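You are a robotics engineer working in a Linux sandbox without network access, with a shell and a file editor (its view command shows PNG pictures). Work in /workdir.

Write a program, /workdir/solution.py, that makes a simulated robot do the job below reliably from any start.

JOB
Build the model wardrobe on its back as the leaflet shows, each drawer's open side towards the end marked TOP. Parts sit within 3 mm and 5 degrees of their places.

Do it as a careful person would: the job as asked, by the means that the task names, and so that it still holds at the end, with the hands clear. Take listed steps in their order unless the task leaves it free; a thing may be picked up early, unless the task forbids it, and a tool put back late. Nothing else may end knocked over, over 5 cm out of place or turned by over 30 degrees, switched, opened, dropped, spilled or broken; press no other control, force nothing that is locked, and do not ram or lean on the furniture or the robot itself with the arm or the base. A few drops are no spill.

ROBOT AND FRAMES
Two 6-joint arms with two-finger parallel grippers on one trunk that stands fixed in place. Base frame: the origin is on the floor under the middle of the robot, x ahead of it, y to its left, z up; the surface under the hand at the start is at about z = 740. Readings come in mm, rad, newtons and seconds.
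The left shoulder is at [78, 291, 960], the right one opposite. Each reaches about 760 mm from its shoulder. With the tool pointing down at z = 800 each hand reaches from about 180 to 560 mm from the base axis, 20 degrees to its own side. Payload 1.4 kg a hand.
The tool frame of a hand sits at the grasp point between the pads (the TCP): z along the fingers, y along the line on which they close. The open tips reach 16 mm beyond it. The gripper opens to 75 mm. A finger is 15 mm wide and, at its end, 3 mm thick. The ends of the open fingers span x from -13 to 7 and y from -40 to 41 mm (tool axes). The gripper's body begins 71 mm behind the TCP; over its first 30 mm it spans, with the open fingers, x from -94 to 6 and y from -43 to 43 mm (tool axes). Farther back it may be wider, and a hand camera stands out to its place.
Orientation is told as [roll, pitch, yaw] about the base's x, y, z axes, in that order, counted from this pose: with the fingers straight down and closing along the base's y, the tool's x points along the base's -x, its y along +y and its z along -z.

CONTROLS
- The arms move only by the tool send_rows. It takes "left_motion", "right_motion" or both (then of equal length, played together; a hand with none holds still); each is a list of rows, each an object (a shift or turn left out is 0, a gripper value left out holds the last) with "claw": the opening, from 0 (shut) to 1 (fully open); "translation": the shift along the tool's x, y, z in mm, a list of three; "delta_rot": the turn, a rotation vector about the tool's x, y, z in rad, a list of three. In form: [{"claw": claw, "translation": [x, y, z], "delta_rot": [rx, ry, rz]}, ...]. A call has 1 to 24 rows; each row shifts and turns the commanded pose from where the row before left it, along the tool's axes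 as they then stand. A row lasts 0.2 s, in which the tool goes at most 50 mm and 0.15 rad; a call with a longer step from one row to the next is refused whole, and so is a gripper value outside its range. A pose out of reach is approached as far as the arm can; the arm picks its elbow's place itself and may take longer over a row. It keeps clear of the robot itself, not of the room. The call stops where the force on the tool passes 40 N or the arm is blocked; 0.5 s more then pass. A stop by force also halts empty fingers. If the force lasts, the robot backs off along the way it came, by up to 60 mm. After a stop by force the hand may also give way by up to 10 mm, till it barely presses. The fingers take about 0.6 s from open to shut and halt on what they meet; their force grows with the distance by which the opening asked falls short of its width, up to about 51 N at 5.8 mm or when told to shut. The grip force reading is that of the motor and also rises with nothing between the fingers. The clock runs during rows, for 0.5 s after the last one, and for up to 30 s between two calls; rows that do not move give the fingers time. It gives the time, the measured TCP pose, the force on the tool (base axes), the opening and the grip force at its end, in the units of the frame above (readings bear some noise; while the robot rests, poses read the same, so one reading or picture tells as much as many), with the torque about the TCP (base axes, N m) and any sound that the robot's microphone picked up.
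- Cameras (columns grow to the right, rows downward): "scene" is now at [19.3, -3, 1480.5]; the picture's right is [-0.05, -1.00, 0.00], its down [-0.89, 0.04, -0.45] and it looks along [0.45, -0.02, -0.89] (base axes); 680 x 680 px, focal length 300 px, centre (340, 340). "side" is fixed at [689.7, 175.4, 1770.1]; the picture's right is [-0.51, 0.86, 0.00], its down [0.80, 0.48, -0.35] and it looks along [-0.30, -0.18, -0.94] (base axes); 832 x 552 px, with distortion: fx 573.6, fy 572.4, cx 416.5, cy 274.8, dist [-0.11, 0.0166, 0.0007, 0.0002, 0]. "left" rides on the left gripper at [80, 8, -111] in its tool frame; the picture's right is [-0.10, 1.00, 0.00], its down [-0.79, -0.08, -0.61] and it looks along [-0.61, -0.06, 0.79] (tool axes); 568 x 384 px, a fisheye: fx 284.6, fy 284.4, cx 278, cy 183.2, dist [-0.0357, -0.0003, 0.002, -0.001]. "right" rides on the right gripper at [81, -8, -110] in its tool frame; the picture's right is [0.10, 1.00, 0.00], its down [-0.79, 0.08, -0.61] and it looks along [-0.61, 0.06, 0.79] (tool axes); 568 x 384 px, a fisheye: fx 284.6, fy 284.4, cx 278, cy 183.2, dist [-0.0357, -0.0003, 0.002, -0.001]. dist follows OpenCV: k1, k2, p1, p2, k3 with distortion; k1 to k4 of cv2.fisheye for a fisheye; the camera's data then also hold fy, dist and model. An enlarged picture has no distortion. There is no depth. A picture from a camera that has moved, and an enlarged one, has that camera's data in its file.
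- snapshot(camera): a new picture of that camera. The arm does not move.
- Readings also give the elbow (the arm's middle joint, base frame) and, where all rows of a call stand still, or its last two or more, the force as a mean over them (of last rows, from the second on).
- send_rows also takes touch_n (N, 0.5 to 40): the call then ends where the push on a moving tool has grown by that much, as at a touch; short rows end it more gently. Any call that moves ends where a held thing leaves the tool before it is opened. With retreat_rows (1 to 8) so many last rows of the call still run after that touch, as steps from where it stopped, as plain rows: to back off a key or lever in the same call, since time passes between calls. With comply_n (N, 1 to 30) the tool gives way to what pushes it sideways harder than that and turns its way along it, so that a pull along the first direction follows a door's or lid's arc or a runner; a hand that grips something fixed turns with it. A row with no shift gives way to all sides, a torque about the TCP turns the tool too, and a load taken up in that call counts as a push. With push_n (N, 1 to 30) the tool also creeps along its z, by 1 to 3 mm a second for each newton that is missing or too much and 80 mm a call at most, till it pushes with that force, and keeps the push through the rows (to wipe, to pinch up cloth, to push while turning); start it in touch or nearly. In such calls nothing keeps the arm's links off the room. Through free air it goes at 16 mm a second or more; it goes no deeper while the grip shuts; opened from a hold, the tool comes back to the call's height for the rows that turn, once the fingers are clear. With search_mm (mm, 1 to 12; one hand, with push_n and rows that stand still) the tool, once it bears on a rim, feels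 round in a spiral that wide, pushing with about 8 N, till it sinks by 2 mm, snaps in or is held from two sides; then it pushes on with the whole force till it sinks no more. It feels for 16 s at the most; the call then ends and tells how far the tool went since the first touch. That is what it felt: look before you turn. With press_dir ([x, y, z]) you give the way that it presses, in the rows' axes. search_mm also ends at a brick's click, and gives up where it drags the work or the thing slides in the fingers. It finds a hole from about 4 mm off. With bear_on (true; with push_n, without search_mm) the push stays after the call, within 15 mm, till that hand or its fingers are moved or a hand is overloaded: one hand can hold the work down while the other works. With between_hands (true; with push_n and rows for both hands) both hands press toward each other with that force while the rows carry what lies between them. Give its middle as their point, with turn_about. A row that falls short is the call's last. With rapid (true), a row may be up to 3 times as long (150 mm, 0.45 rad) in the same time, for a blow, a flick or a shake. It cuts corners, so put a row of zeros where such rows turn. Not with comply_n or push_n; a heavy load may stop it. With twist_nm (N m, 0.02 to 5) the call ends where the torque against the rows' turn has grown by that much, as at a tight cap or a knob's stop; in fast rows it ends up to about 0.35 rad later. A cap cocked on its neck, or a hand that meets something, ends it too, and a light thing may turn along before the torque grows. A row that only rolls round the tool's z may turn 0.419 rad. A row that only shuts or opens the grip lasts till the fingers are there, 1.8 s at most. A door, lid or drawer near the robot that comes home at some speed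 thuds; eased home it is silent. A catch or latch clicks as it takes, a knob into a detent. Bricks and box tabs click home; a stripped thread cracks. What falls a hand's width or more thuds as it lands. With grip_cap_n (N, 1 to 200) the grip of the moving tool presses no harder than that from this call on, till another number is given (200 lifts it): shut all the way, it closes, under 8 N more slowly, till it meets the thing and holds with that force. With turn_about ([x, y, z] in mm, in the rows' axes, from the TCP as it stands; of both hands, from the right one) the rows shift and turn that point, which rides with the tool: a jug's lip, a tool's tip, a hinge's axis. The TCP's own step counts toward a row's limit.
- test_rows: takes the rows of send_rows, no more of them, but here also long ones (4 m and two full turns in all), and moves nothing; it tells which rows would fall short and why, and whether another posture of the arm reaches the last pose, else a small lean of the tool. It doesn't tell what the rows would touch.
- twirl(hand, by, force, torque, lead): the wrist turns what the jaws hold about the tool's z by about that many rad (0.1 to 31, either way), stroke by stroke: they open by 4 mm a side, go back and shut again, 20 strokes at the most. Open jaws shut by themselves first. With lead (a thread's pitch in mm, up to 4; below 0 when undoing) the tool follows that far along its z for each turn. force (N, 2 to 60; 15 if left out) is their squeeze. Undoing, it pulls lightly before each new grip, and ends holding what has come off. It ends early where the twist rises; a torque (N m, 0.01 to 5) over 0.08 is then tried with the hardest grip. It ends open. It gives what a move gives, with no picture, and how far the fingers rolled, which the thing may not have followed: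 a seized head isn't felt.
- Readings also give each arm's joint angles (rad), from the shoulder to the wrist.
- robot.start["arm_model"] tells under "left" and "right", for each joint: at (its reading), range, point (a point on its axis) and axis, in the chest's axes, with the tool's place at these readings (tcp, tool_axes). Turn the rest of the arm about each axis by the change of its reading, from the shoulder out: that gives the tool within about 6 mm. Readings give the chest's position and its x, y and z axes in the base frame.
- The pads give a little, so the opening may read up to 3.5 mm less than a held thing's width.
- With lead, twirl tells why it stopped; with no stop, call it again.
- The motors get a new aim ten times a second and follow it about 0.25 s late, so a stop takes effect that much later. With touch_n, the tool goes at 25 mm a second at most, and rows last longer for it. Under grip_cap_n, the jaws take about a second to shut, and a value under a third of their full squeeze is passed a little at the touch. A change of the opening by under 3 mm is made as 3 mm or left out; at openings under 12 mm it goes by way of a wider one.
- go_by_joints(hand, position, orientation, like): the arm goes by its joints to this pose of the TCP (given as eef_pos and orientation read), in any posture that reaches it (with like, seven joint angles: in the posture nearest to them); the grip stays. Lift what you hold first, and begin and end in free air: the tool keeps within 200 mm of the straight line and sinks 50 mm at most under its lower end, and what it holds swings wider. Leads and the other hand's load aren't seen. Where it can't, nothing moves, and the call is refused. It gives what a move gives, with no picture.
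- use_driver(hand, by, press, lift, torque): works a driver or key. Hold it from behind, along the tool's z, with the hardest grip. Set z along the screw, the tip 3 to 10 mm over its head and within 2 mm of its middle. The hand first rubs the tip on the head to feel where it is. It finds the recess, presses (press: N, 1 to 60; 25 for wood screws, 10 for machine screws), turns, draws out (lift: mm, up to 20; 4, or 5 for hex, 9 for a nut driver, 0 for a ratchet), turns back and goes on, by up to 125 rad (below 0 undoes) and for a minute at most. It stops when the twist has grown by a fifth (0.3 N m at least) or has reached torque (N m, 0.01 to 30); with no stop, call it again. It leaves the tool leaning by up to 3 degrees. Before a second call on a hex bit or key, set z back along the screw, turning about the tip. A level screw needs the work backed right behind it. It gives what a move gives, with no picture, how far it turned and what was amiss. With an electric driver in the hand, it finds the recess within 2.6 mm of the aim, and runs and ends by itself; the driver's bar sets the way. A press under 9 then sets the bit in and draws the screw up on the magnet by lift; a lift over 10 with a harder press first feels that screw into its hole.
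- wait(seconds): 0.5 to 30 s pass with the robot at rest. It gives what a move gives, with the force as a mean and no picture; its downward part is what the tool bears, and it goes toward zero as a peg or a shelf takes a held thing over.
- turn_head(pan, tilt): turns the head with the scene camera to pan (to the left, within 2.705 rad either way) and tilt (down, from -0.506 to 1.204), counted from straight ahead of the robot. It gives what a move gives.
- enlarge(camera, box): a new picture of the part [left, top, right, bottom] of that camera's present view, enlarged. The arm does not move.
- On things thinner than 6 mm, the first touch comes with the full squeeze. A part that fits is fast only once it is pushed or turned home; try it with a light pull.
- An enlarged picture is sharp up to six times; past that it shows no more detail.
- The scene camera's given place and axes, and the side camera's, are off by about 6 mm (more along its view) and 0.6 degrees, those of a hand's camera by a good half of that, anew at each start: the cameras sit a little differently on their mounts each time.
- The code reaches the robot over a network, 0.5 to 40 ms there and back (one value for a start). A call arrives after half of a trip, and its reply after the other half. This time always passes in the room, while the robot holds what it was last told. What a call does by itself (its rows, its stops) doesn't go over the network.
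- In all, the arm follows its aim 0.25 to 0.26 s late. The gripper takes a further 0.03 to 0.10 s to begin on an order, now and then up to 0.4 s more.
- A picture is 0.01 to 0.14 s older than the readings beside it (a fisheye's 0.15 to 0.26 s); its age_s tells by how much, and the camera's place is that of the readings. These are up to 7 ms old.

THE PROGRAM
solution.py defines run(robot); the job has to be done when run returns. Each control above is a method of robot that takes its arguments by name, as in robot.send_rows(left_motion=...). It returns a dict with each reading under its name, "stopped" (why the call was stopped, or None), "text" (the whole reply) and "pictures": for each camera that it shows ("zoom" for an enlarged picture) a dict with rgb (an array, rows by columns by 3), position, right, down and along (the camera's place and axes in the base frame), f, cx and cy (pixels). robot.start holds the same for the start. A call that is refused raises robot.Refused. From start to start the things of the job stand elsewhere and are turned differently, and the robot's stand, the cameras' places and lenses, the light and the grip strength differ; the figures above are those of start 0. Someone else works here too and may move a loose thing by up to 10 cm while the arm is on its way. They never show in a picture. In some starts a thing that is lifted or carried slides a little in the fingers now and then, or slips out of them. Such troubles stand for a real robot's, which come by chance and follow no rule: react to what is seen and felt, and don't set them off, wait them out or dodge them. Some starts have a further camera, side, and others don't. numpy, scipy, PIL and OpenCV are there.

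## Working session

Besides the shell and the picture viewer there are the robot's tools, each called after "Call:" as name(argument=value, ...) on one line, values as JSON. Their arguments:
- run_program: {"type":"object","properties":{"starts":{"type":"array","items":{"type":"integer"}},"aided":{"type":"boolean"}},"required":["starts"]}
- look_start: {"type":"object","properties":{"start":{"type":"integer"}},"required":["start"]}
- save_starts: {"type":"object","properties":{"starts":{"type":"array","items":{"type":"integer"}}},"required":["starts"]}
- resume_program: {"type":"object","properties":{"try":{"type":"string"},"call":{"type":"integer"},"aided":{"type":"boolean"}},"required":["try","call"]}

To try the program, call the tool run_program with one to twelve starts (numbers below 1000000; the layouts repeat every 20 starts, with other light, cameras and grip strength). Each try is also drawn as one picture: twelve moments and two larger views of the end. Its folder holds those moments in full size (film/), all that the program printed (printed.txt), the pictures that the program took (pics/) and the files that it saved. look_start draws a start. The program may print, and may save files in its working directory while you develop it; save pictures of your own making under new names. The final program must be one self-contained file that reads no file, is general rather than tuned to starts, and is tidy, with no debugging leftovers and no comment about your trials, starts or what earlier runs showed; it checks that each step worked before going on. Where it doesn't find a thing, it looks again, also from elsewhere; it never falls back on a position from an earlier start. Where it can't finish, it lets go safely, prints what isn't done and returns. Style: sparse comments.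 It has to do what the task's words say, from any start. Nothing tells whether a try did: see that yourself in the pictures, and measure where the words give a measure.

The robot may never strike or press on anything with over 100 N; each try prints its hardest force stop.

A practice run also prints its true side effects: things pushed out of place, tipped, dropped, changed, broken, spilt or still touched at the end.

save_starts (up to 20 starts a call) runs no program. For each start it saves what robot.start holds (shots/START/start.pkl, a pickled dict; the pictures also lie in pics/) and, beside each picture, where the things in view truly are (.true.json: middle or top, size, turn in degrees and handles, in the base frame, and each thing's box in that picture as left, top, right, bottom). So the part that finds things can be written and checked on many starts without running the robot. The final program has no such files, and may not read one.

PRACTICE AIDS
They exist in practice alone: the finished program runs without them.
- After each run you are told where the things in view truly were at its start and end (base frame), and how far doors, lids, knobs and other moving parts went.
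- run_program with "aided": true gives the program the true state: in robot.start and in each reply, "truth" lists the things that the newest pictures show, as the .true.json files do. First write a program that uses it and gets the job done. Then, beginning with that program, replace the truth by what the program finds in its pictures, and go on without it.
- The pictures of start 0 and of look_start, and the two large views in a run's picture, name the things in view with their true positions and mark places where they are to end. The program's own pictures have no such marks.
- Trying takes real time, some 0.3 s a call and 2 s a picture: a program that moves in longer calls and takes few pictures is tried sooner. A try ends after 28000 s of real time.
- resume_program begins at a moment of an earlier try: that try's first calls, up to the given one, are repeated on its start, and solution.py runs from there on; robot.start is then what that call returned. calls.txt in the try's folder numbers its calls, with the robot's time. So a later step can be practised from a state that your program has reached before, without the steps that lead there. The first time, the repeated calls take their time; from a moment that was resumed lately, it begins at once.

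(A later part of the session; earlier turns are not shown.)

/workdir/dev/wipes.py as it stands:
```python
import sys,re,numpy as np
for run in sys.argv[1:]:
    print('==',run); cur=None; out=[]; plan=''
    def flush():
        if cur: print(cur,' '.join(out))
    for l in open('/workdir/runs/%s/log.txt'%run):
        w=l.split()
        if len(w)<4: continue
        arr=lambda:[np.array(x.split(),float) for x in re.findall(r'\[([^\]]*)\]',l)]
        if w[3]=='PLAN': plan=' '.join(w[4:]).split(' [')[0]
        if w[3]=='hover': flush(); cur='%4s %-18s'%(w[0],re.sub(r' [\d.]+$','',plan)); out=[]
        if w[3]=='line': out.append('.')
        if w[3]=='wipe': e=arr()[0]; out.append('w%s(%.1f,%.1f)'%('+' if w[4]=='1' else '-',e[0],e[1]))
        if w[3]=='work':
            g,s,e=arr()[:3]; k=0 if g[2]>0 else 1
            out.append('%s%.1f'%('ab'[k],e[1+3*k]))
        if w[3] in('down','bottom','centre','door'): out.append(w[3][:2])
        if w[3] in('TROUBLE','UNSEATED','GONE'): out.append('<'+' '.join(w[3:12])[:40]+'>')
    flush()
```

Call:
run_program(starts=[18,19,22,49])

```text
start 18: the program ran to its end; ended at 1404 s after 1174 calls; force stops 0; side effects: none; picture: runs/024_start18/film.png
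truly, at the start (base frame, mm): grooved back panel middle [430.0, -19.0, 747.0], turned -88.0 degrees; hanging bay side middle [463.0, 145.0, 782.0], turned -90.0 degrees; drawer bay side middle [463.0, -225.0, 782.0], turned -90.0 degrees; model floor board middle [463.0, 185.0, 782.0], turned -90.0 degrees; model roof board middle [463.0, 225.0, 782.0], turned -90.0 degrees; model divider middle [463.0, -185.0, 782.0], turned -90.0 degrees; model clothes rail middle [465.0, 414.0, 762.0], turned -90.0 degrees; long model shelf middle [387.0, 265.0, 774.0], turned -90.0 degrees; long model shelf middle [539.0, 265.0, 774.0], turned -90.0 degrees; short model shelf middle [390.0, -265.0, 774.0], turned -90.0 degrees; short model shelf middle [536.0, -265.0, 774.0], turned -90.0 degrees; short model shelf middle [390.0, -305.0, 774.0], turned -90.0 degrees; short model shelf middle [536.0, -305.0, 774.0], turned -90.0 degrees; model drawer insert middle [291.0, -376.0, 776.0], turned 122.0 degrees; model drawer insert middle [430.0, -431.0, 776.0], turned -148.0 degrees; model drawer insert middle [612.0, -436.0, 776.0], turned -41.0 degrees
truly, at the end (base frame, mm): grooved back panel middle [372.0, -24.0, 747.0], turned -88.0 degrees; hanging bay side middle [368.0, 84.0, 782.0], turned -88.0 degrees; drawer bay side middle [375.0, -132.0, 782.0], turned -88.0 degrees; model floor board middle [257.0, -27.0, 782.0], turned 2.0 degrees; model roof board middle [486.0, -20.0, 782.0], turned 2.0 degrees; model divider middle [372.0, -46.0, 782.0], turned -88.0 degrees; model clothes rail middle [413.0, 20.0, 788.0], turned -178.0 degrees; long model shelf middle [445.0, 22.0, 781.0], turned -178.0 degrees; long model shelf middle [300.0, 17.0, 781.0], turned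 -178.0 degrees; short model shelf middle [438.0, -86.0, 781.0], turned 2.0 degrees; short model shelf middle [348.0, -89.0, 781.0], turned 2.0 degrees; short model shelf middle [392.0, -88.0, 781.0], turned 1.0 degrees; short model shelf middle [304.0, -91.0, 781.0], turned 2.0 degrees; model drawer insert middle [326.0, -90.0, 791.0], turned -88.0 degrees; model drawer insert middle [370.0, -88.0, 791.0], turned -88.0 degrees; model drawer insert middle [282.0, -91.0, 791.0], turned -88.0 degrees
Setback: the left arm stopped in row 8 (left hand): the held thing left the tool; the commanded pose is now the measured one.
The wardrobe is built.

start 19: the program ran to its end; ended at 1410 s after 1195 calls; force stops 0; side effects: none; picture: runs/024_start19/film.png
truly, at the start (base frame, mm): grooved back panel middle [431.0, -27.0, 747.0], turned -90.0 degrees; hanging bay side middle [463.0, 145.0, 782.0], turned -90.0 degrees; drawer bay side middle [463.0, -225.0, 782.0], turned -90.0 degrees; model floor board middle [463.0, 185.0, 782.0], turned -90.0 degrees; model roof board middle [463.0, 225.0, 782.0], turned -90.0 degrees; model divider middle [463.0, -185.0, 782.0], turned -90.0 degrees; model clothes rail middle [465.0, 414.0, 762.0], turned -90.0 degrees; long model shelf middle [387.0, 265.0, 774.0], turned -90.0 degrees; long model shelf middle [539.0, 265.0, 774.0], turned -90.0 degrees; short model shelf middle [390.0, -265.0, 774.0], turned -90.0 degrees; short model shelf middle [536.0, -265.0, 774.0], turned -90.0 degrees; short model shelf middle [390.0, -305.0, 774.0], turned -90.0 degrees; short model shelf middle [536.0, -305.0, 774.0], turned -90.0 degrees; model drawer insert middle [277.0, -435.0, 776.0], turned -104.0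 degrees; model drawer insert middle [395.0, -355.0, 776.0], turned -162.0 degrees; model drawer insert middle [514.0, -501.0, 776.0], turned 131.0 degrees
truly, at the end (base frame, mm): grooved back panel middle [369.0, -24.0, 747.0], turned -90.0 degrees; hanging bay side middle [369.0, 84.0, 782.0], turned -90.0 degrees; drawer bay side middle [369.0, -132.0, 782.0], turned -90.0 degrees; model floor board middle [254.0, -24.0, 782.0], turned 0.0 degrees; model roof board middle [484.0, -25.0, 782.0], turned 0.0 degrees; model divider middle [369.0, -46.0, 782.0], turned -90.0 degrees; model clothes rail middle [412.0, 19.0, 788.0], turned 180.0 degrees; long model shelf middle [444.0, 19.0, 781.0], turned -180.0 degrees; long model shelf middle [299.0, 19.0, 781.0], turned -180.0 degrees; short model shelf middle [434.0, -89.0, 781.0], turned 0.0 degrees; short model shelf middle [388.0, -89.0, 781.0], turned 0.0 degrees; short model shelf middle [300.0, -88.0, 781.0], turned -1.0 degrees; short model shelf middle [344.0, -89.0, 781.0], turned 0.0 degrees; model drawer insert middle [322.0, -88.0, 791.0], turned -90.0 degrees; model drawer insert middle [278.0, -88.0, 791.0], turned -90.0 degrees; model drawer insert middle [366.0, -89.0, 791.0], turned -90.0 degrees
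Setback: the left arm stopped in row 5 (left hand): the held thing left the tool; the commanded pose is now the measured one.
The wardrobe is built.

start 22: the program ran to its end; ended at 1623 s after 1354 calls; force stops 0; side effects: none; picture: runs/024_start22/film.png
truly, at the start (base frame, mm): grooved back panel middle [401.0, -31.0, 747.0], turned -89.0 degrees; hanging bay side middle [413.0, 145.0, 782.0], turned -90.0 degrees; drawer bay side middle [413.0, -225.0, 782.0], turned -90.0 degrees; model floor board middle [413.0, 185.0, 782.0], turned -90.0 degrees; model roof board middle [413.0, 225.0, 782.0], turned -90.0 degrees; model divider middle [413.0, -185.0, 782.0], turned -90.0 degrees; model clothes rail middle [415.0, 414.0, 762.0], turned -90.0 degrees; long model shelf middle [337.0, 265.0, 774.0], turned -90.0 degrees; long model shelf middle [489.0, 265.0, 774.0], turned -90.0 degrees; short model shelf middle [340.0, -265.0, 774.0], turned -90.0 degrees; short model shelf middle [486.0, -265.0, 774.0], turned -90.0 degrees; short model shelf middle [340.0, -305.0, 774.0], turned -90.0 degrees; short model shelf middle [486.0, -305.0, 774.0], turned -90.0 degrees; model drawer insert middle [306.0, -481.0, 776.0], turned 105.0 degrees; model drawer insert middle [432.0, -382.0, 776.0], turned -173.0 degrees; model drawer insert middle [391.0, -475.0, 776.0], turned -73.0 degrees
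truly, at the end (base frame, mm): grooved back panel middle [361.0, -27.0, 747.0], turned -90.0 degrees; hanging bay side middle [361.0, 81.0, 782.0], turned -90.0 degrees; drawer bay side middle [361.0, -135.0, 782.0], turned -90.0 degrees; model floor board middle [247.0, -27.0, 782.0], turned 0.0 degrees; model roof board middle [476.0, -27.0, 782.0], turned 0.0 degrees; model divider middle [361.0, -49.0, 782.0], turned -90.0 degrees; model clothes rail middle [404.0, 16.0, 788.0], turned -180.0 degrees; long model shelf middle [291.0, 16.0, 781.0], turned -180.0 degrees; long model shelf middle [436.0, 16.0, 781.0], turned -180.0 degrees; short model shelf middle [426.0, -92.0, 781.0], turned 0.0 degrees; short model shelf middle [336.0, -92.0, 781.0], turned 0.0 degrees; short model shelf middle [380.0, -92.0, 781.0], turned 0.0 degrees; short model shelf middle [292.0, -92.0, 781.0], turned 0.0 degrees; model drawer insert middle [358.0, -92.0, 791.0], turned -90.0 degrees; model drawer insert middle [314.0, -92.0, 791.0], turned -90.0 degrees; model drawer insert middle [270.0, -92.0, 791.0], turned -90.0 degrees
Setback: the right arm stopped in row 5 (right hand): the held thing left the tool; the commanded pose is now the measured one.
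The wardrobe is built.

start 49: the program ran to its end; ended at 1827 s after 1455 calls; force stops 0; side effects: none; picture: runs/024_start49/film.png
truly, at the start (base frame, mm): grooved back panel middle [490.0, -23.0, 747.0], turned 174.0 degrees; hanging bay side middle [463.0, 145.0, 782.0], turned -90.0 degrees; drawer bay side middle [463.0, -225.0, 782.0], turned -90.0 degrees; model floor board middle [463.0, 185.0, 782.0], turned -90.0 degrees; model roof board middle [463.0, 225.0, 782.0], turned -90.0 degrees; model divider middle [463.0, -185.0, 782.0], turned -90.0 degrees; model clothes rail middle [465.0, 414.0, 762.0], turned -90.0 degrees; long model shelf middle [387.0, 265.0, 774.0], turned -90.0 degrees; long model shelf middle [539.0, 265.0, 774.0], turned -90.0 degrees; short model shelf middle [390.0, -265.0, 774.0], turned -90.0 degrees; short model shelf middle [536.0, -265.0, 774.0], turned -90.0 degrees; short model shelf middle [390.0, -305.0, 774.0], turned -90.0 degrees; short model shelf middle [536.0, -305.0, 774.0], turned -90.0 degrees; model drawer insert middle [272.0, -358.0, 776.0], turned -99.0 degrees; model drawer insert middle [492.0, -402.0, 776.0], turned -78.0 degrees; model drawer insert middle [628.0, -310.0, 776.0], turned -109.0 degrees
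truly, at the end (base frame, mm): grooved back panel middle [360.0, -22.0, 747.0], turned 174.0 degrees; hanging bay side middle [467.0, -34.0, 782.0], turned 174.0 degrees; drawer bay side middle [253.0, -11.0, 782.0], turned 174.0 degrees; model floor board middle [371.0, 92.0, 782.0], turned -96.0 degrees; model roof board middle [347.0, -136.0, 782.0], turned -96.0 degrees; model divider middle [338.0, -20.0, 782.0], turned 174.0 degrees; model clothes rail middle [398.0, -70.0, 788.0], turned -97.0 degrees; long model shelf middle [395.0, -102.0, 781.0], turned -96.0 degrees; long model shelf middle [410.0, 43.0, 781.0], turned -96.0 degrees; short model shelf middle [288.0, -80.0, 781.0], turned -96.0 degrees; short model shelf middle [302.0, 53.0, 781.0], turned -96.0 degrees; short model shelf middle [293.0, -34.0, 781.0], turned -96.0 degrees; short model shelf middle [298.0, 9.0, 781.0], turned -96.0 degrees; model drawer insert middle [296.0, -13.0, 791.0], turned 174.0 degrees; model drawer insert middle [300.0, 31.0, 791.0], turned 174.0 degrees; model drawer insert middle [305.0, 74.0, 791.0], turned 174.0 degrees
Setback: the door doesn't go down.
Setback: the door doesn't go down.
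Setback: the door doesn't go down.
Setback: the door doesn't go down.
Setback: the door doesn't go down.
Not done: door, door.
```

```bash
cd /workdir; for r in 18 19 22 49; do echo == $r; grep -E "TROUBLE|UNSEATED|GONE|STOPPED|PASS|identify|ANCHOR|END|SOUND" runs/024_start$r/log.txt | cut -c1-170; done; ls runs/024_start18/film; grep -E " door|PLAN door|hover|line up|work in" runs/024_start49/log.txt | awk '$1>1230' | grep -v -E "improve|obs" | cut -c1-175 | head -60
```

```text
== 18
1100 1400 181 STOPPED stopped in row 8 (left hand): the held thing left the tool; the commanded pose is now the measured one
1100 1400 181 SOUND ['heard: thud']
1100 1400 181 TROUBLE the left arm stopped in row 8 (left hand): the held thing left the tool; the commanded pose is now the measured one
1174 1503 198 END rss 266
== 19
1065 1322 160 STOPPED stopped in row 5 (left hand): the held thing left the tool; the commanded pose is now the measured one
1065 1322 160 TROUBLE the left arm stopped in row 5 (left hand): the held thing left the tool; the commanded pose is now the measured one
1195 1498 182 END rss 265
== 22
 404  476  73 STOPPED stopped in row 5 (right hand): the held thing left the tool; the commanded pose is now the measured one
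 404  476  73 TROUBLE the right arm stopped in row 5 (right hand): the held thing left the tool; the commanded pose is now the measured one
 959 1209 157 UNSEATED rail [ -0.32  -0.57   9.27   0.7   -0.29 178.75]
1354 1715 229 END rss 265
== 49
  40  103  33 ANCHOR False [ 2.1  -0.3   0.   -0.   -0.01  0.  ] ["left hand out of reach, approached as far as the arm can: row 2 (row 2: the arm would meet the robot's 
1116 1429 176 TROUBLE the door doesn't go down
1181 1565 187 TROUBLE the door doesn't go down
1245 1699 199 TROUBLE the door doesn't go down
1337 1846 211 TROUBLE the door doesn't go down
1426 1986 221 TROUBLE the door doesn't go down
1455 2021 224 END rss 265
00_0s.png
01_60s.png
02_107s.png
03_156s.png
04_222s.png
05_311s.png
06_480s.png
07_665s.png
08_826s.png
09_971s.png
10_1207s.png
11_1404s.png
1231 1658 196 door down [-4.19  1.34  0.72 -5.15  0.63 -6.27] [-0.73  0.    0.11  0.  ] [-1.5  1.9  0.2]
1235 1669 197 door [ 0.08  0.43  2.2  -0.15  0.78 -1.53] [-0.39  0.   -0.2   0.  ] [ 1.7  0.1 -1.3]
1238 1679 197 door down [-4.64  1.69  0.97 -5.19  0.74 -4.84] [-0.41  0.    0.06  0.  ] [-1.7  1.1 -0.3]
1242 1690 198 door [ 0.04  0.49  0.76 -0.29  0.78 -0.68] [-0.43  0.   -0.1   0.  ] [ 1.7 -1.3 -1.7]
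1245 1699 199 door down [-3.7   1.11  0.82 -4.6   0.76 -7.41] [-0.77 -0.   -0.03  0.  ] [-1.2  2.6 -0.3]
1245 1699 199 TROUBLE the door doesn't go down
1258 1720 201 hover [ 4.2  -3.85 34.23  3.7  -0.5  40.34]
1268 1728 202 line up [ 6 10 20] [ 5.67 -2.62 14.47  5.12 -3.25 19.92] [-0.44  0.    0.04 -0.  ] [ 1.2  0.2 -0.8]
1277 1735 202 line up [ 6 10 20] [ 7.04 -1.87  9.57  6.49 -1.98 16.73] [-0.39  0.    0.03 -0.  ] [-0.2  0.  -0.1]
1286 1741 203 line up [ 6 10 20] [ 8.48 -3.09 10.17  7.9  -2.8  18.5 ] [-0.38  0.    0.03 -0.  ] [ 0.1 -0.4 -1.1]
1295 1747 203 line up [ 6 10 20] [ 7.68 -2.32  9.35  7.04 -2.58 16.23] [-0.4   0.    0.13  0.  ] [-0.5  0.6 -1.3]
1298 1751 204 work in [ 6 -1 12] [0. 0.] [ 7.61 -2.95  0.22  6.88 -2.21 11.57] [-0.47  0.   -0.02 -0.  ] [-0.4  0.8 -1. ]
1302 1754 204 line up [-2  0 10] [-0.29 -2.48 -0.54 -0.89 -2.58  9.13] [-0.33  0.    0.05 -0.  ] [-0.2  1.3 -0.5]
1305 1758 205 work in [-2 -1 -1] [0. 0.] [-0.32 -0.59 -0.88 -1.15 -1.64  0.43] [-0.76  0.    0.07 -0.  ] [ 1.7 -0.1 -1.5]
1309 1765 205 door [-0.16  0.04  0.24 -0.96  0.6   0.78] [-0.47  0.    0.33 -0.  ] [ 0.9 -1.  -0.9]
1312 1775 206 door down [-4.06  1.18  0.67 -5.04  0.89 -6.32] [-0.78 -0.    0.09 -0.  ] [-1.3  0.5  0.9]
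1316 1785 207 door [ 0.06  1.06  2.01 -0.07  1.38 -0.77] [-0.26  0.   -0.14  0.  ] [ 1.5 -1.3 -0.5]
1319 1795 208 door down [-4.51  1.26  0.65 -5.42  0.91 -5.55] [-0.72 -0.    0.09 -0.  ] [-1.8  1.4  0.5]
1323 1805 208 door [-2.03 -0.91  6.26 -2.75  0.89 -0.33] [-0.65 -0.   -0.03  0.  ] [ 2.2 -0.8  0.5]
1327 1814 209 door [-0.4   0.83  3.98 -1.11  0.61 -0.68] [-0.71 -0.   -0.05  0.  ] [ 1.5 -0.8 -0.5]
1330 1823 209 door down [-4.44  1.01  0.25 -5.31  0.64 -6.62] [-0.81  0.   -0.04 -0.  ] [-1.2  1.1 -0.6]
1334 1834 210 door [ 0.1  -0.09  3.83 -0.21  0.56 -2.02] [-0.32  0.   -0.09  0.  ] [ 3.   0.2 -0.7]
1337 1846 211 door down [-4.5   0.95  0.89 -5.42  0.96 -6.11] [-0.67 -0.    0.14 -0.  ] [-0.9  0.7 -0.3]
1337 1846 211 TROUBLE the door doesn't go down
1350 1868 213 hover [ 4.55 -3.65 34.41  4.04 -0.15 39.63]
1360 1878 214 line up [ 6 10 20] [ 7.01 -1.42 11.05  6.51 -2.92 16.5 ] [-0.39  0.    0.04 -0.  ] [ 0.9 -0.6 -0.2]
1369 1885 214 line up [ 6 10 20] [ 7.85 -2.78 14.88  7.35 -2.86 20.03] [-0.41  0.    0.02 -0.  ] [ 1.  -1.1  0. ]
1378 1891 215 line up [ 6 10 20] [ 7.6  -2.25 12.45  7.25 -2.56 16.7 ] [-0.37  0.   -0.06 -0.  ] [ 0.8 -0.9 -0.7]
1387 1898 215 line up [ 6 10 20] [ 7.99 -3.53 12.43  7.57 -2.77 17.44] [-0.37  0.   -0.01 -0.  ] [-0.3  0.3 -0.2]
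1390 1901 215 work in [ 6 -1 12] [0. 0.] [ 7.17 -3.16 -0.78  6.57 -1.66 11.2 ] [-0.38  0.   -0.11  0.  ] [-0.8  1.8 -0.3]
1394 1905 216 line up [-2  0 10] [-0.45 -2.38 -0.75 -0.89 -2.85  8.46] [-0.31  0.   -0.06  0.  ] [-1.   0.2 -0.6]
1397 1909 216 work in [-2 -1 -1] [0. 0.] [-0.75  0.21 -1.53 -1.38 -0.64  0.73] [-0.79  0.   -0.18  0.  ] [ 0.6  0.  -1. ]
1401 1916 217 door [ 0.15  0.88  1.26 -0.57  0.55 -1.17] [-0.44  0.    0.26 -0.  ] [ 0.6 -1.  -1.2]
1404 1925 217 door down [-0.75  0.87 -5.47 -1.59  1.08 -7.5 ] [-0.86  0.   -0.03 -0.  ] [-0.6  1.2 -0.8]
1408 1937 218 door [ 0.4  -0.52  2.83  0.4   0.76 -2.09] [-0.3   0.   -0.36 -0.  ] [ 2.  -0.5 -1.1]
1412 1945 219 door [ 0.08  0.67 -0.25  0.04  0.64 -1.77] [-0.44  0.   -0.41  0.  ] [ 1.8 -0.3  1.6]
1415 1954 219 door down [-0.79  0.95 -4.8  -1.6   0.96 -8.  ] [-0.89  0.   -0.1   0.  ] [-0.4  1.1 -0.6]
1419 1965 220 door [-0.09 -0.33  3.18 -0.38  0.55 -1.05] [-0.39  0.   -0.14  0.  ] [ 1.7 -0.9 -1. ]
1422 1974 220 door down [-4.21  0.95  1.04 -5.21  1.14 -6.53] [-0.79  0.    0.08  0.  ] [-0.8  2.1  0.2]
1426 1986 221 door [-1.95 -0.86  6.41 -2.4   0.68 -1.01] [-0.46 -0.   -0.15  0.  ] [ 2.1 -0.8 -0.5]
1426 1986 221 TROUBLE the door doesn't go down
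```

View /workdir/runs/024_start18/film.png

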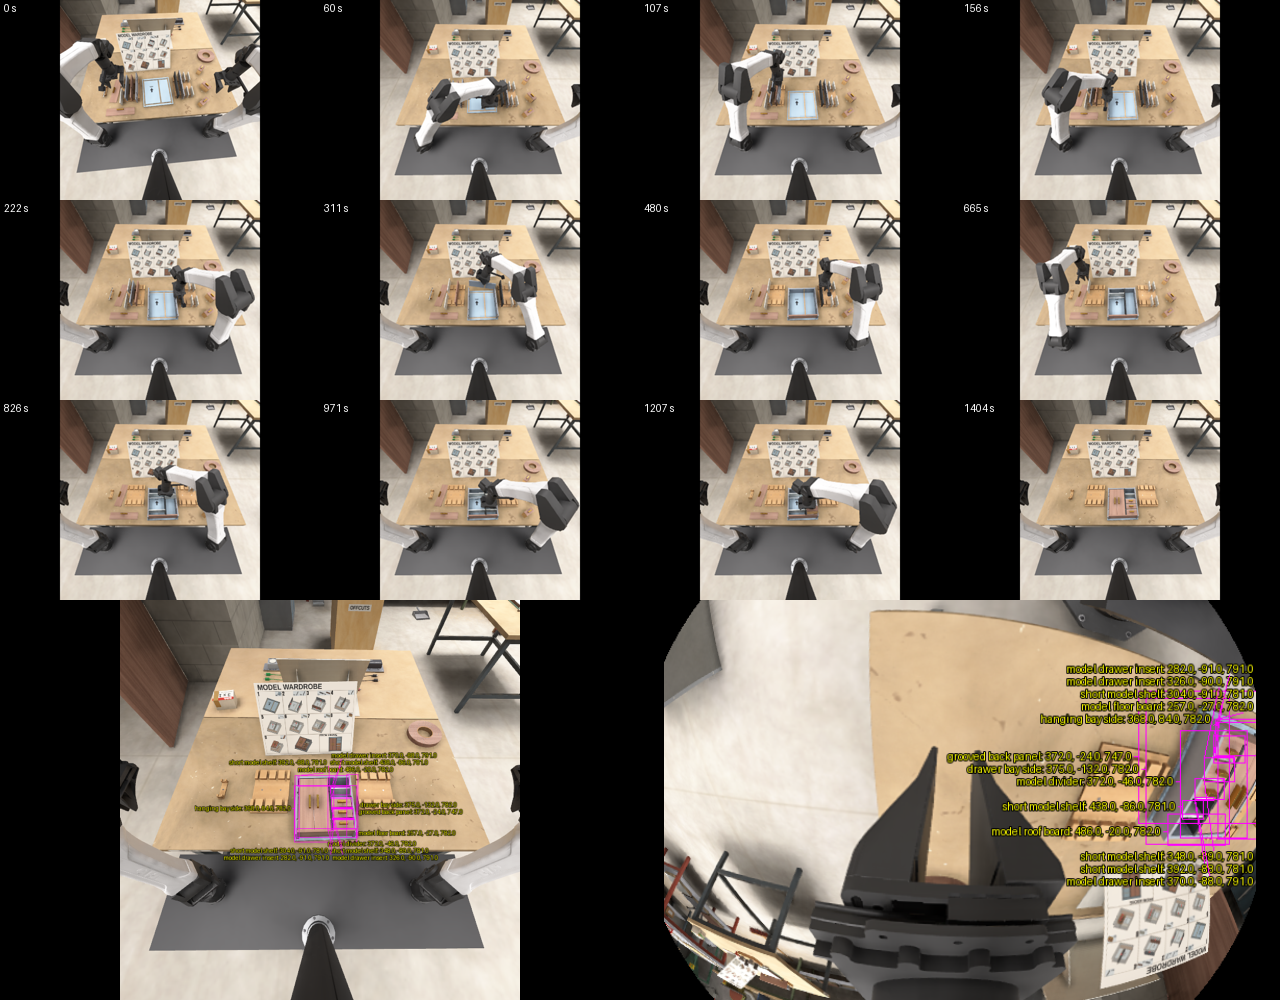

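```bash
cd /workdir; for r in 18 19 22; do echo == $r; grep -E " door |door down|settle door" runs/024_start$r/log.txt | grep -v -E "PLAN|pick|discover|improve|near|flips"| cut -c1-150; done; echo; awk '$1>=955 && $1<=1030' runs/024_start22/log.txt | grep -v " obs " | cut -c1-170
```

```text
== 18
1066 1351 177 door [ 1.23  0.26 -0.83  0.77  1.3  -2.53] [-0.27  0.    0.18  0.  ] [-1.6  1.9  0. ]
1070 1359 177 door [-0.37 -0.46  1.32 -0.74 -0.06  0.08] [-0.2  -0.    0.15  0.  ] [-0.3  2.9  0. ]
1073 1369 178 door down [ 0.25 -0.93 -8.22 -0.68 -0.27 -7.78] [-0.89 -0.    0.04 -0.  ] [ 2.6 -0.4 -0.4]
1077 1375 179 settle door [ 1. 92.] [ 0.77  0.61  0.02 -0.29 -0.23  0.13]
1156 1474 195 door [ 1.17 -0.02 -2.14  0.37  0.17 -1.94] [-0.54 -0.    0.26 -0.  ] [-1.   1.1 -1.1]
1160 1482 195 door [-0.05 -1.15 -1.76 -0.82 -1.26 -1.36] [-0.51 -0.    0.27 -0.  ] [-1.3  2.2 -1.6]
1163 1491 196 door down [-0.18 -1.03 -7.7  -1.01 -1.43 -7.83] [-0.59 -0.    0.24 -0.  ] [ 1.1 -1.3  0.1]
1167 1496 196 settle door [ 0.97 98.  ] [ 0.3  -1.19  0.22  0.22  0.07 -0.07]
== 19
1118 1389 171 door [-0.93  0.47 -1.23 -0.35  0.63 -1.98] [ 0.38  0.   -0.2  -0.  ] [-2.   1.  -0.5]
1122 1398 171 door [-0.27  0.2  -0.8  -0.01  0.49 -2.41] [-0.1   0.   -0.36 -0.  ] [-1.2  2.4 -1.7]
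1126 1407 172 door [-0.66 -0.15  0.28 -0.42 -0.16 -1.4 ] [-0.17  0.   -0.42 -0.  ] [-1.3  2.3 -0.8]
1129 1416 172 door down [-0.56 -0.61 -7.98 -0.57 -0.4  -7.58] [-0.5  -0.   -0.49 -0.  ] [ 0.8 -0.7  0.2]
1133 1422 173 settle door [ 1. 86.] [ 0.45  0.65 -0.27 -0.05  0.02  0.04]
1181 1477 179 door [-0.38  0.95 -2.7   0.31  0.79 -2.08] [0.78 0.   0.09 0.  ] [-0.1  1.4 -0.8]
1184 1486 180 door down [-0.36  2.02 -8.61 -0.05  1.21 -8.41] [0.86 0.   0.55 0.  ] [ 1.2 -0.1 -0.5]
1188 1491 181 settle door [  1. 109.] [-0.6  -1.63 -0.01  0.32 -0.17 -0.22]
== 22
1277 1599 211 door [ 0.07  0.2  -1.02  0.11  0.19 -3.03] [-0.02  0.   -0.07  0.  ] [-1.   2.6 -1.6]
1281 1608 213 door [-0.1   0.3  -2.25  0.03  0.26 -2.22] [-0.01  0.   -0.14  0.  ] [-0.9  1.3 -0.9]
1285 1617 214 door [-0.29 -0.38 -0.74 -0.19 -0.5  -0.71] [ 0.05 -0.   -0.05  0.  ] [0.  2.1 0.3]
1288 1628 215 door down [-0.19 -1.01 -8.57 -0.61 -0.57 -8.3 ] [-0.49 -0.   -0.07  0.  ] [ 1.4 -0.4  0.3]
1292 1634 216 settle door [  0.95 102.  ] [ 0.39  0.91 -0.19  0.14  0.02  0.03]
1340 1691 225 door [ 0.06  1.16 -2.12 -0.33  1.37 -1.95] [-0.13 -0.    0.26  0.  ] [-1.   0.3 -1.2]
1343 1701 226 door down [ 0.45  1.91 -8.41 -0.    1.34 -7.24] [-0.06 -0.    0.39  0.  ] [-0.2  0.   0.1]
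1347 1707 228 settle door [  0.99 122.  ] [ 0.06 -1.51  0.16  0.16  0.08 -0.13]

 956 1204 155       improve back 1743.0 1745.0 [ 0.    0.01  0.    0.   -0.   -0.  ]
 956 1204 156       improve drawer 1743.0 1743.0 [-0.05  0.04  0.22  0.04  0.01  0.07]
 956 1204 156 settle drawer [ 1. 55.] [-0.59 -0.3   0.83  0.44 -0.02  0.35]
 959 1209 156       improve back 1474.0 1472.0 [-0.    0.01  0.    0.    0.   -0.  ]
 959 1209 157       improve hanging side 1474.0 1468.0 [-0.07  0.04  0.02  0.02  0.02  0.02]
 959 1209 157       improve drawer side 1474.0 1472.0 [-0.   -0.02  0.   -0.01 -0.   -0.  ]
 959 1209 157 built 0.99/175 1.00/120 1.00/105 1.00/98 1.00/88 0.96/158 1.00/54 1.00/20 1.00/59 1.00/61 0.85/52 1.00/78 0.95/130
 959 1209 157 UNSEATED rail [ -0.32  -0.57   9.27   0.7   -0.29 178.75]
 960 1210 157 CHECKPOINT [5 0]
 960 1210 157 PLAN rail right 1.64 [ 2.55 -0.   13.97] [-0.17  0.   -0.98] [-0. -1.  0.]
 965 1217 158       improve rail 2036.0 2053.0 [-0.8  -0.55 -9.29  0.28  0.23  0.19]
 965 1217 158 pick rail 18.5 [ 0.84 89.  ] [ -5.42   1.41 -62.71  -0.15   1.44   0.33]
 968 1220 159 pick rail 0 [ 0.88 66.  ] [  1.46   1.15 -19.44   0.2   -0.37   0.02]
 975 1225 159 pick rail 0 [ 0.89 58.  ] [ 0.47  0.22  1.78  0.17 -0.05  0.47]
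 978 1227 160 pick rail 0 [ 0.92 60.  ] [0.12 0.05 1.32 0.1  0.05 0.19]
 980 1229 160 gripped 6.6
 984 1234 160       improve rail 1997.0 2021.0 [-0.6  -0.27 -3.   -0.04 -2.74  0.26]
 984 1234 160 lifted [ 0.94 46.  ] [-0.87 -0.28 -4.36 -0.04 -3.38  0.26]
 987 1238 161       improve rail 2273.0 2269.0 [ 0.41  0.31  3.33  0.09  2.39 -0.2 ]
 987 1238 161 hover [ 6.85  7.27 18.45  5.21 -8.21 29.56]
 990 1242 162       improve rail 2243.0 2242.0 [ 0.22  0.36  3.42  0.64  2.11 -0.33]
 990 1242 162 line up [ 7  6 21] [  8.3    4.49   7.83   6.03 -12.27  21.85] [ 0.01 -0.09  0.37  0.02] [1.7 1.4 0. ]
 993 1246 163 line up [ 7 -6  9] [  8.1    5.02  -5.75   5.7  -12.17   9.27] [ 0.05 -0.07  0.38  0.05] [0.5 0.7 0.2]
 998 1256 163 wipe -1 -0.5 [  4.36  -4.6   -8.14   0.59 -21.31   9.79] [-0.94 -0.06  0.43  0.04] [1.2 1.1 0.4]
1002 1261 164       improve back 1717.0 2136.0 [-0.02 -0.28  0.   -0.   -0.   -0.06]
1002 1262 164       improve rail 2136.0 2179.0 [ 0.09  0.03  1.06  0.71  0.71 -0.13]
1002 1262 164 line up [ 7 -6  9] [  5.32   1.67  -4.93   2.96 -15.3    5.42] [-0.28 -0.02  0.5   0.03] [-0.7 -1.1 -0.7]
1008 1267 165 line up [ 7 -6  9] [  8.72   3.71  -4.94   6.32 -12.9    6.82] [-0.3  -0.02  0.46  0.08] [ 0.4  0.5 -0.5]
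1013 1278 165 wipe -1 -0.5 [  1.24   0.09  -6.38  -2.25 -16.51   9.25] [-0.98 -0.04  0.42  0.01] [ 1.9  1.7 -0.2]
1019 1286 166 line up [-2. -6.  5.] [ 0.89 -0.66 -6.18 -1.1  -0.72  6.14] [-0.94 -0.21  0.45  0.04] [-0.3 -0.9 -0.3]
1023 1291 166 line up [-2. -6.  5.] [ 0.86 -0.46 -6.22 -0.72 -0.38  6.18] [-0.55 -0.18  0.41 -0.  ] [-0.9 -0.8  0.3]
1026 1296 167 work in [-2. -8. -5.] [0. 0.] [ 0.46 -0.3  -7.   -0.93  0.69 -2.55] [-0.86 -0.23  0.44  0.06] [-2.2 -1.1  0.3]
1029 1301 167 down -31.4 [  0.61  -0.22 -27.77  -0.48  -0.26 -25.57] [-0.68 -0.44  0.39  0.06] [-1.1 -0.8 -0.7]
```

```bash
cd /workdir; for r in 18 19 22 49; do echo == $r; awk '/CHECKPOINT/{s=$5} /improve/{ if ($(NF-7)+0>0 || 1) print s, $0}' runs/024_start$r/log.txt | sed 's/\[/ /g;s/\]/ /g' | awk '{n=NF; a=$(n-7); b=$(n-6); m=0; for(i=n-5;i<=n-3;i++){v=$i<0?-$i:$i; if(v>m)m=v}; if (b>a+12 && m>2 && $6!="") print}' | grep -E "rail|shelf|side|roof|floor|divider|drawer|door" | cut -c1-130 | tail -12; done
```

```text
== 18
== 19
 5  482  575  79       improve rail 1479.0 1513.0   1.49  0.29 -2.02 -0.02 -2.2  -0.39 
== 22
 2  230  291  53       improve roof 1364.0 1562.0   6.69 -0.56 14.14  0.93 -0.21 -0.34 
 12  920 1149 145       improve rail 1567.0 1598.0   0.51 -0.32  9.34 -0.46  0.18 -0.06 
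 5  965 1217 158       improve rail 2036.0 2053.0  -0.8  -0.55 -9.29  0.28  0.23  0.19 
 5  984 1234 160       improve rail 1997.0 2021.0  -0.6  -0.27 -3.   -0.04 -2.74  0.26 
 15 1254 1571 207       improve door 2147.0 2259.0  -1.18 -0.44  5.87 -0.21  0.78  0.15 
== 49
 12  816 1032 130       improve rail 2487.0 2503.0    0.45  -0.56 -13.94  -1.42   0.09  -0.35 
 13  942 1184 149       improve rail 1727.0 1756.0   1.    0.17 -2.63  0.74  2.5   0.17 
 15 1106 1398 173       improve long shelf 1498.0 1721.0   0.28  0.1   2.23 -0.24  0.08 -0.07 
 15 1106 1399 173       improve short shelf 1721.0 1774.0  -0.05 -2.08  0.82 -0.01  0.04  0.12 
 15 1106 1399 174       improve drawer 1774.0 1823.0   1.31 -0.37  2.27  0.4  -0.36 -0.72 
 15 1109 1409 174       improve long shelf 1763.0 1881.0  -0.6   0.07 -2.16 -0.42  0.04 -0.2  
 15 1167 1524 184       improve rail 1793.0 1928.0   0.51  0.12 -3.53  0.36  0.15 -0.33 
 15 1316 1785 207       improve long shelf 1312.0 1436.0   1.42  0.76  5.79  0.47 -0.74 -0.13 
 15 1319 1795 208       improve long shelf 1771.0 1851.0  -1.04 -0.29 -5.64 -0.86  0.13 -0.22 
```

```bash
cd /workdir; sed -n '/^class Fit/,/^def search/p' src/b_vision.py; python3 dev/wipes.py 024_start18 024_start19 024_start22 024_start49 | cut -c1-200
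```

```text
class Fit:
    """Least squares on the edges, each frame of spread tied to its prior pose."""

    def __init__(self, views, wanted, bodies, spread, prior=None, widths=((3.0, 2.0, 1.4), (1.2, 0.8, 0.7))):
        self.views, self.frames = views, list(spread)
        frames = self.frames
        prior = {f: f.local.copy() for f in frames} | (prior or {})
        tie = 1 / np.concatenate(list(spread.values())) ** 2
        for stage in widths:
            self.probes = [p for p in (Probes(v, wanted, bodies, 3 * stage[0] + 2) for v in views) if len(p.local)]
            for width in np.repeat(stage, 2):
                H = np.diag(tie)
                g = -tie * np.concatenate([twist(inv(prior[f]) @ f.local) for f in frames])
                for probes in self.probes:
                    shift, J = probes.linearise(frames)
                    miss, worth = probes.match(shift, width)
                    weight = worth / (0.3 ** 2 + probes.crowd * 0.15 ** 2)
                    H += J.T @ (J * weight[:, None])
                    g += J.T @ (weight * miss)
                nudge(frames, np.linalg.solve(H, g))
        self.tally = {}
        for probes in self.probes:
            miss, worth = probes.match(probes.linearise([])[0], 1.0)
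            for body, rows in probes.members.items():
                self.tally[probes.view, body] = np.array([((np.abs(miss[rows]) < 1) & (worth[rows] > 0.1)).sum(), len(rows)])

    def count(self, body=None, view=None):
        return sum((n for (v, b), n in self.tally.items() if body in (None, b) and view in (None, v)), np.zeros(2))

    def tried(self, body):
        return self.count(body)[1]

    def support(self, body=None, view=None):
        """The share of probes that found their edge, and how many did."""
        found, tried = self.count(body, view)
        return found / max(tried, 1), found

    def worth(self):
        found, tried = self.count()
        return 2 * found - tried


def edge_field(rgb, free):
    """Edge strength, by the cosine and sine of twice the edge's angle from the first axis."""
    gx, gy = (cv2.Sobel(rgb, -1, *d, scale=1 / 8) for d in ((0, 1), (1, 0)))
    power = (gx * gx + gy * gy).sum(2) + 1e-6
    weight = np.clip(np.sqrt(power) / (rgb.mean(2) + 40) / 0.04 - 0.2, 0, 1) / power * free
    return np.dstack([(gy * gy - gx * gx).sum(2) * weight, -2 * (gx * gy).sum(2) * weight])


class Survey:
    """Pictures laid onto level planes over a region, to find things of known outline beside the known ones."""

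    def __init__(self, views, region, known, cell):
        self.views, self.origin, self.cell = views, np.array(region[::2], float), cell
        self.masks = [view.covered(known) for view in views]
        steps = [np.arange(lo + cell / 4, hi, cell / 2) for lo, hi in (region[:2], region[2:])]
        self.grid = np.stack(np.meshgrid(*[s[:len(s) // 2 * 2] for s in steps], indexing="ij"), -1)
        self.cells = np.array(self.grid.shape[:2]) // 2

    def plane(self, z):
        points = np.dstack([self.grid, np.full(self.grid.shape[:2], z)])
        rgb = np.zeros(points.shape, np.float32)
        seen, free = np.zeros((2,) + points.shape[:2], bool)
        for view, mask in zip(self.views, self.masks):
            uv = view.project(points)
            fresh = view.inside(uv) & ~seen
            if fresh.any():
                rgb[fresh] = view.colours(uv[fresh])
                free[fresh] = ~mask[tuple(uv[fresh].astype(int).T[::-1])]
                seen |= fresh
        return cv2.GaussianBlur(cv2.resize(edge_field(rgb, free), self.cells[::-1], interpolation=cv2.INTER_AREA), (0, 0), 0.6)

    @staticmethod
    def template(bodies):
        """Points and directions of the level edges that show from above, height by height."""
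        rows = []
        for body in bodies:
            edges, sharp = body.shape.outline(apply(inv(body.world), 1e5 * UP))
            for a, b in apply(body.world, edges[sharp]):
                if abs(a[2] - b[2]) < 1:
                    s = np.arange(0.75, np.linalg.norm(b - a), 1.5)[:, None] / np.linalg.norm(b - a)
                    rows.append(np.c_[a + s * (b - a), np.full(len(s), np.arctan2(*(b - a)[1::-1]))])
        rows = np.concatenate(rows)
        for body, rise in itertools.product(bodies, (1.0, 5.0, 20.0)):
            rows = rows[box_distance(apply(inv(body.world), rows[:, :3] + rise * UP), body.shape.boxes) > 0.1]
        levels, level = np.unique(rows[:, 2].round(), return_inverse=True)
        return [(z, rows[level == k]) for k, z in enumerate(levels) if (level == k).mean() > 0.1]

    def spot(self, root, bodies, count, yaws):
        """The likeliest poses of root, on which the bodies hang, at its present height and tilt."""
        kept = root.local
        root.local = lying = moved(kept, -np.r_[kept[:2, 3], 0, 0, 0, heading(kept)])
        levels = self.template(bodies)
        root.local = kept
        radius = max(np.linalg.norm(rows[:, :2], axis=1).max() for _, rows in levels)
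        size = [cv2.getOptimalDFTSize(int(n + radius / self.cell)) for n in self.cells]
        spectra = [cv2.dft(np.pad(self.plane(z), [(0, s - n) for s, n in zip(size, self.cells)] + [(0, 0)]))
                   for z, _ in levels]
        found = []
        for yaw in np.arange(*yaws, min(1.7 * self.cell / radius, 0.1)):
            total = 0
            for spectrum, (_, rows) in zip(spectra, levels):
                cells = np.round(apply(flat(0, 0, 0, yaw), rows[:, :3])[:, :2] / self.cell).astype(int) % size
                kernel = np.zeros_like(spectrum)
                np.add.at(kernel, tuple(cells.T), np.c_[np.cos(2 * (rows[:, 3] + yaw)), np.sin(2 * (rows[:, 3] + yaw))])
                total = total + cv2.mulSpectrums(spectrum, cv2.dft(kernel), 0, conjB=True)
            score = cv2.idft(total)[:self.cells[0], :self.cells[1], 0].copy()
            peaks = np.argwhere((score == cv2.dilate(score, np.ones((7, 7)))) & (score > 0.3 * score.max()))
            for cell in peaks[np.argsort(-score[tuple(peaks.T)])[:count]]:
                found.append((score[tuple(cell)], *(self.origin + (cell + 0.5) * self.cell), yaw))
        best = []
        for _, x, y, yaw in sorted(found, reverse=True):
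            if len(best) < count and all(np.hypot(x - a, y - b) > 8 or abs(wrap(yaw - c)) > 0.3 for a, b, c in best):
                best.append((x, y, yaw))
        return [flat(x, y, 0, yaw) @ lying for x, y, yaw in best]


class Rummage:
    """Looks for a block in any pose: it is to cover what has changed in the head's view, and to fit the edges."""

    def __init__(self, before, after, unsure, half, rng):
        self.after, self.half, self.rng = after, half, rng
        old, new = (cv2.GaussianBlur(view.rgb, (0, 0), 0.8) + 25 for view in (before, after))
        ratio = np.log(np.maximum(new, 1) / np.maximum(old, 1))
        ratio -= np.median(ratio, axis=(0, 1))
        change = np.hypot(ratio.mean(2) / 0.22, np.ptp(ratio, axis=2) / 0.09)
        self.change = np.float32(np.clip(3 * (change - 1), -1, 1) * ~after.covered(unsure))
        counts = np.clip(half // 8, 1, 8).astype(int)
        steps = [(2 * np.arange(n) + 1) / n - 1 for n in counts]
        edges, faces = [], []
        for a, (b, c) in zip(range(3), ((1, 2), (0, 2), (0, 1))):
            for signs, s in itertools.product(itertools.product((-1, 1), repeat=2), steps[a] if half[a] > 8 else ()):
                edges.append([np.insert(np.array(signs, float), a, s) * half, np.eye(3)[a], np.insert(signs, a, 0)])
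            area = np.eye(3)[a] * 4 * half[b] * half[c] / counts[b] / counts[c]
            for sign, *at in itertools.product((-1, 1), steps[b], steps[c]):
                faces.append([np.insert(at, a, sign) * half, sign * area])
        self.edges, self.faces = np.float32(edges).transpose(1, 0, 2), np.float32(faces).transpose(1, 0, 2)
        self.corners = np.array(list(itertools.product(*zip(-half, half))))

    def seen_from(self, view, centres, turns, image, blur):
        """In batches: the rows, their poses in the camera's frame, and a lookup in the blurred image."""
        eye = view.frame.world
        width = max(blur * view.f / np.linalg.norm(centres.mean(0) - eye[:3, 3]), 0.8)
        image = cv2.GaussianBlur(image, (0, 0), width)
        if image.ndim == 3:
            image /= np.maximum(np.linalg.norm(image, axis=2, keepdims=True), 0.8 / width)
        image = cv2.copyMakeBorder(image, 1, 1, 1, 1, cv2.BORDER_CONSTANT)

        def lookup(P):
            uv = np.clip(P[..., :2] / np.maximum(P[..., 2:], 1) * view.f + view.centre + 1.5, 0, view.size + 1).astype(int)
            return image[uv[..., 1], uv[..., 0]]

        for rows in np.array_split(np.arange(len(centres)), len(centres) // 4000 + 1):
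            yield rows, np.float32(turns[rows].transpose(0, 2, 1) @ eye[:3, :3]), np.float32(apply(inv(eye), centres[rows])), lookup

    def score(self, views, centres, turns, blur):
        total = np.zeros(len(centres))
        points, areas = self.faces
        for rows, R, t, lookup in self.seen_from(self.after, centres, turns, self.change, blur / 2):
            area = np.maximum(-(areas @ R @ t[:, :, None])[..., 0], 0) / np.linalg.norm(t, axis=1)[:, None]
            cover = (lookup(points @ R + t[:, None]) * area).sum(1)
            total[rows] = cover * (0.4 / area.sum(1) + 0.8 * self.half.min() / (4 * self.half.prod()))
        points, along, sides = self.edges
        for view in views:
            for rows, R, t, lookup in self.seen_from(view, centres, turns, edge_field(view.rgb, True), blur):
                shown = (-(R @ t[:, :, None]).transpose(0, 2, 1) * sides > self.half).any(2)
                P, D = points @ R + t[:, None], along @ R
                du, dv = np.moveaxis(D[..., :2] - P[..., :2] / np.maximum(P[..., 2:], 1) * D[..., 2:], 2, 0)
                agree = (lookup(P) * np.dstack([dv * dv - du * du, 2 * du * dv])).sum(2) / (du * du + dv * dv + 1e-6)
                total[rows] += (np.maximum(agree, -0.2) * shown).sum(1) / np.maximum(shown.sum(1), 1)
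        return total

    def guesses(self, floor, count):
        """Random poses where the picture has changed: most are low and lie on a broad face, many of them tilted."""
        rng, half, eye = self.rng, self.half, self.after.frame.world
        lying = np.array([pose(r=r)[:3, :3] for r in ((0, np.pi / 2, 0), (np.pi / 2, 0, 0), (0, 0, 0))])
        lying = lying[rng.choice(3, count, p=half ** -0.7 / (half ** -0.7).sum())]
        tilt = rng.normal(size=(count, 3)) * np.minimum(40 / half.max() * np.sqrt(half / half.max()), 0.5)
        turns = Rotation.from_rotvec(rng.uniform(0, 2 * np.pi, (count, 1)) * UP).as_matrix() @ lying
        turns = turns @ Rotation.from_rotvec(tilt * (rng.random((count, 1)) < 0.6)).as_matrix()
        odds = np.maximum(cv2.blur(self.change, (9, 9)) + 0.5, 1e-6).ravel().astype(float) ** 2
        v, u = np.unravel_index(rng.choice(len(odds), count, p=odds / odds.sum()), self.change.shape)
        rays = np.c_[(np.c_[u, v] - self.after.centre) / self.after.f, np.ones(count)] @ eye[:3, :3].T
        height = floor + np.abs(turns[:, 2]) @ half + 85 * rng.random(count) ** 3
        return eye[:3, 3] + rays * ((height - eye[2, 3]) / rays[:, 2])[:, None], turns

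    def spot(self, views, floor, count):
        """The likeliest poses of the block's middle above a floor."""
        rng, half = self.rng, self.half
        centres, turns = self.guesses(floor, 40000)
        for blur in (6, 5, 4, 3.2, 2.5, 2, 1.5, 1.2, 1, 0.8, 0.6, 0):
            above = centres[:, 2] - np.abs(turns[:, 2]) @ half - floor
            order = np.argsort(np.maximum(-2 - above, 0) / 20 + above / 1000 - self.score(views, centres, turns, blur))[:3000]
            if blur:
                marks = np.c_[centres[order], np.abs(turns[order]) @ half, turns[order, 0, 0] * turns[order, 1, 0] * half[0]]
                first = np.sort(np.unique((marks / (2 * blur + 3)).round(), axis=0, return_index=True)[1])
                best = np.repeat(order[first[:int(60 * blur)]], int(80 / blur))
                scale = rng.random((len(best), 1)) * (np.diff(best, prepend=-1) == 0)[:, None] * 1.6 * blur
                ray = centres[best] - self.after.frame.world[:3, 3]
                shift = rng.normal(size=ray.shape) + ray / np.linalg.norm(ray, axis=1)[:, None] * rng.normal(0, 2, scale.shape)
                swing = rng.normal(size=ray.shape) / np.hypot(np.roll(half, 1), np.roll(half, 2))
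                centres, turns = centres[best] + shift * scale, turns[best] @ Rotation.from_rotvec(swing * scale).as_matrix()
        found = []
        for k in order:
            T = pose(centres[k], Rotation.from_matrix(turns[k]).as_rotvec())
            if len(found) < count and all(cKDTree(apply(S, self.corners)).query(apply(T, self.corners))[0].max() > 8 for S in found):
                found.append(T)
        return found
== 024_start18
  67 hanging side left  . . a1.8 a2.0 a1.9 a1.9 . . . a-0.1 . b-0.1 b0.3
 164 drawer side right  . a0.0 . b0.4
 236 roof right         . . w-(1.1,0.4) . . b1.0 do ce do do do
 355 floor right        . . w-(1.0,0.5) . b0.1 do ce do do do
 417 divider right      . . w+(0.6,1.2) . b0.5 do do
 470 rail left          . . w+(0.5,-0.1) . . b0.3 do
 525 long shelf left    . . w+(0.7,-0.3) . . b-0.1 do
 580 long shelf left    . . w+(1.0,-0.5) . b0.1 do
 629 short shelf right  . . w+(1.4,-0.2) . b-0.1 do
 679 short shelf right  . . w+(1.6,-0.2) . b0.4 do
 730 short shelf right  . . w+(1.8,0.0) . b-0.1 do
 779 short shelf right  . . w+(1.7,-0.0) . b-0.1 do
 835 drawer right       . . a-2.4 . b-2.2 . b-0.6 do
 903 drawer right       . a-1.2 . b-2.4 . b-0.2 do
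 994 drawer right       . a0.1 . . b-0.5 . b0.3 do
1047 door left          . a2.6 . b3.3 do do do <TROUBLE the left arm stopped in row 8 (l>
1132 door left          . . a3.6 . b2.2 do do do
== 024_start19
  68 hanging side left  . a0.1 . b-0.1
 118 drawer side right  . . . a-0.6 . b0.2
 212 roof right         . . w+(0.8,-0.2) . b0.8 do ce do do do
 317 floor right        . . w-(0.9,0.7) . b-0.9 do ce do ce do do
 390 divider right      . . w+(0.1,0.9) . . . b0.4 do do
 461 rail left          . . w+(0.6,-0.6) . b0.5 do
 514 long shelf left    . . w+(0.8,-0.3) . b-0.1 do
 567 long shelf left    . . w+(1.0,0.0) . . b-0.0 do
 624 short shelf right  . . w+(2.0,-0.1) . b-0.3 do
 684 short shelf right  . . w+(1.4,-0.2) . b-0.3 do
 739 short shelf right  . . w+(1.3,-0.0) . b-0.2 do
 788 short shelf right  . . w+(1.2,0.1) . b-0.2 do
 842 drawer right       . . a0.4 . . b-0.7 . b0.9 do
 907 drawer right       . . a-0.7 . b-1.5 . b0.3 do
1010 drawer right       . a-0.7 . b-0.1 . b0.7 do <TROUBLE the left arm stopped in row 5 (l>
1099 door left          . a3.5 . b0.1 do do do do
1158 door left          . a-2.2 . . b-4.8 do do
== 024_start22
  70 hanging side left  . . . . a-0.2 . b-0.3 b0.2
 152 drawer side right  . . a-0.1 . b0.7
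 234 roof right         . . w+(0.9,-0.3) . b-0.3 do ce ce do do do
 344 floor left         . . w-(0.9,0.3) . . b0.6 do do do do <TROUBLE the right arm stopped in row 5 (>
 437 divider right      . . w-(1.2,0.1) . b1.8 b2.8 b2.5 b-1.5 do do
 515 rail left          . . w+(0.5,-0.1) . b0.6 do
 571 long shelf left    . . w+(0.7,-0.2) . b0.1 do
 637 long shelf left    . . w+(1.4,-0.2) . b-0.2 do
 687 short shelf right  . . w+(1.6,-0.3) . b0.1 do
 742 short shelf right  . . w+(1.3,-0.2) . b-0.1 do
 792 short shelf right  . . w+(1.3,0.0) . . . . b0.1 do
 870 short shelf right  . . w+(0.9,0.1) . b0.3 do
 923 drawer right       . . a-0.3 . b-1.8 . b0.8 do <UNSEATED rail [ -0.32 -0.57 9.27 0.7 -0.>
 987 rail right         . . w-(4.4,-4.6) . . w-(1.2,0.1) . . b0.7 do
1061 drawer right       . . a-0.8 . b-1.7 . b0.5 do
1183 drawer right       . . a-0.5 . . b-0.2 . b0.6 do
1254 door left          . a1.6 . b0.1 do do do do
1321 door left          . a-3.9 . b-4.8 do do
== 024_start49
  68 hanging side left  . . a-0.4 . b0.3
 167 drawer side right  . a-0.0 . b-0.0 b0.5
 224 roof left          . . w+(0.9,-0.1) . b-2.3 do do do do
 291 floor left         . . w-(0.8,0.1) . . b-0.5 do do do do
 387 divider right      . . w+(1.0,-0.5) . b-0.5 do do
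 439 rail left          . . w+(1.1,0.8) . b-1.2 b0.4 do
 500 long shelf left    . . . w+(0.3,-0.0) . . b-0.6 do
 565 long shelf left    . . w-(1.5,-0.0) . b0.1 do
 617 short shelf right  . . w-(1.7,0.3) . b0.4 do
 665 short shelf right  . . w-(1.6,0.2) . b0.4 do
 715 short shelf right  . . w-(1.0,0.4) . b0.4 do
 763 short shelf right  . . w-(1.0,0.4) . b0.4 do
 816 drawer right       . a-0.0 . b1.9 . b-0.0 do
 915 drawer right       . a-0.3 . b1.7 . b0.0 do
1000 drawer right       . a0.6 . b1.6 . . b0.1 do
1060 door left          . . a-4.0 . b-1.6 do do do do do do do do do <TROUBLE the door doesn't go down>
1129 door left          . a-1.2 . b-1.0 do do do do do do do do do do <TROUBLE the door doesn't go down>
1194 door left          . a-2.4 . b0.1 do do do do do do do do do do <TROUBLE the door doesn't go down>
1258 door left          . . . . a-3.0 . b-1.6 do do do do do do do do do <TROUBLE the door doesn't go down>
1350 door left          . . . . a-3.2 . b-0.6 do do do do do do do do <TROUBLE the door doesn't go down>
```

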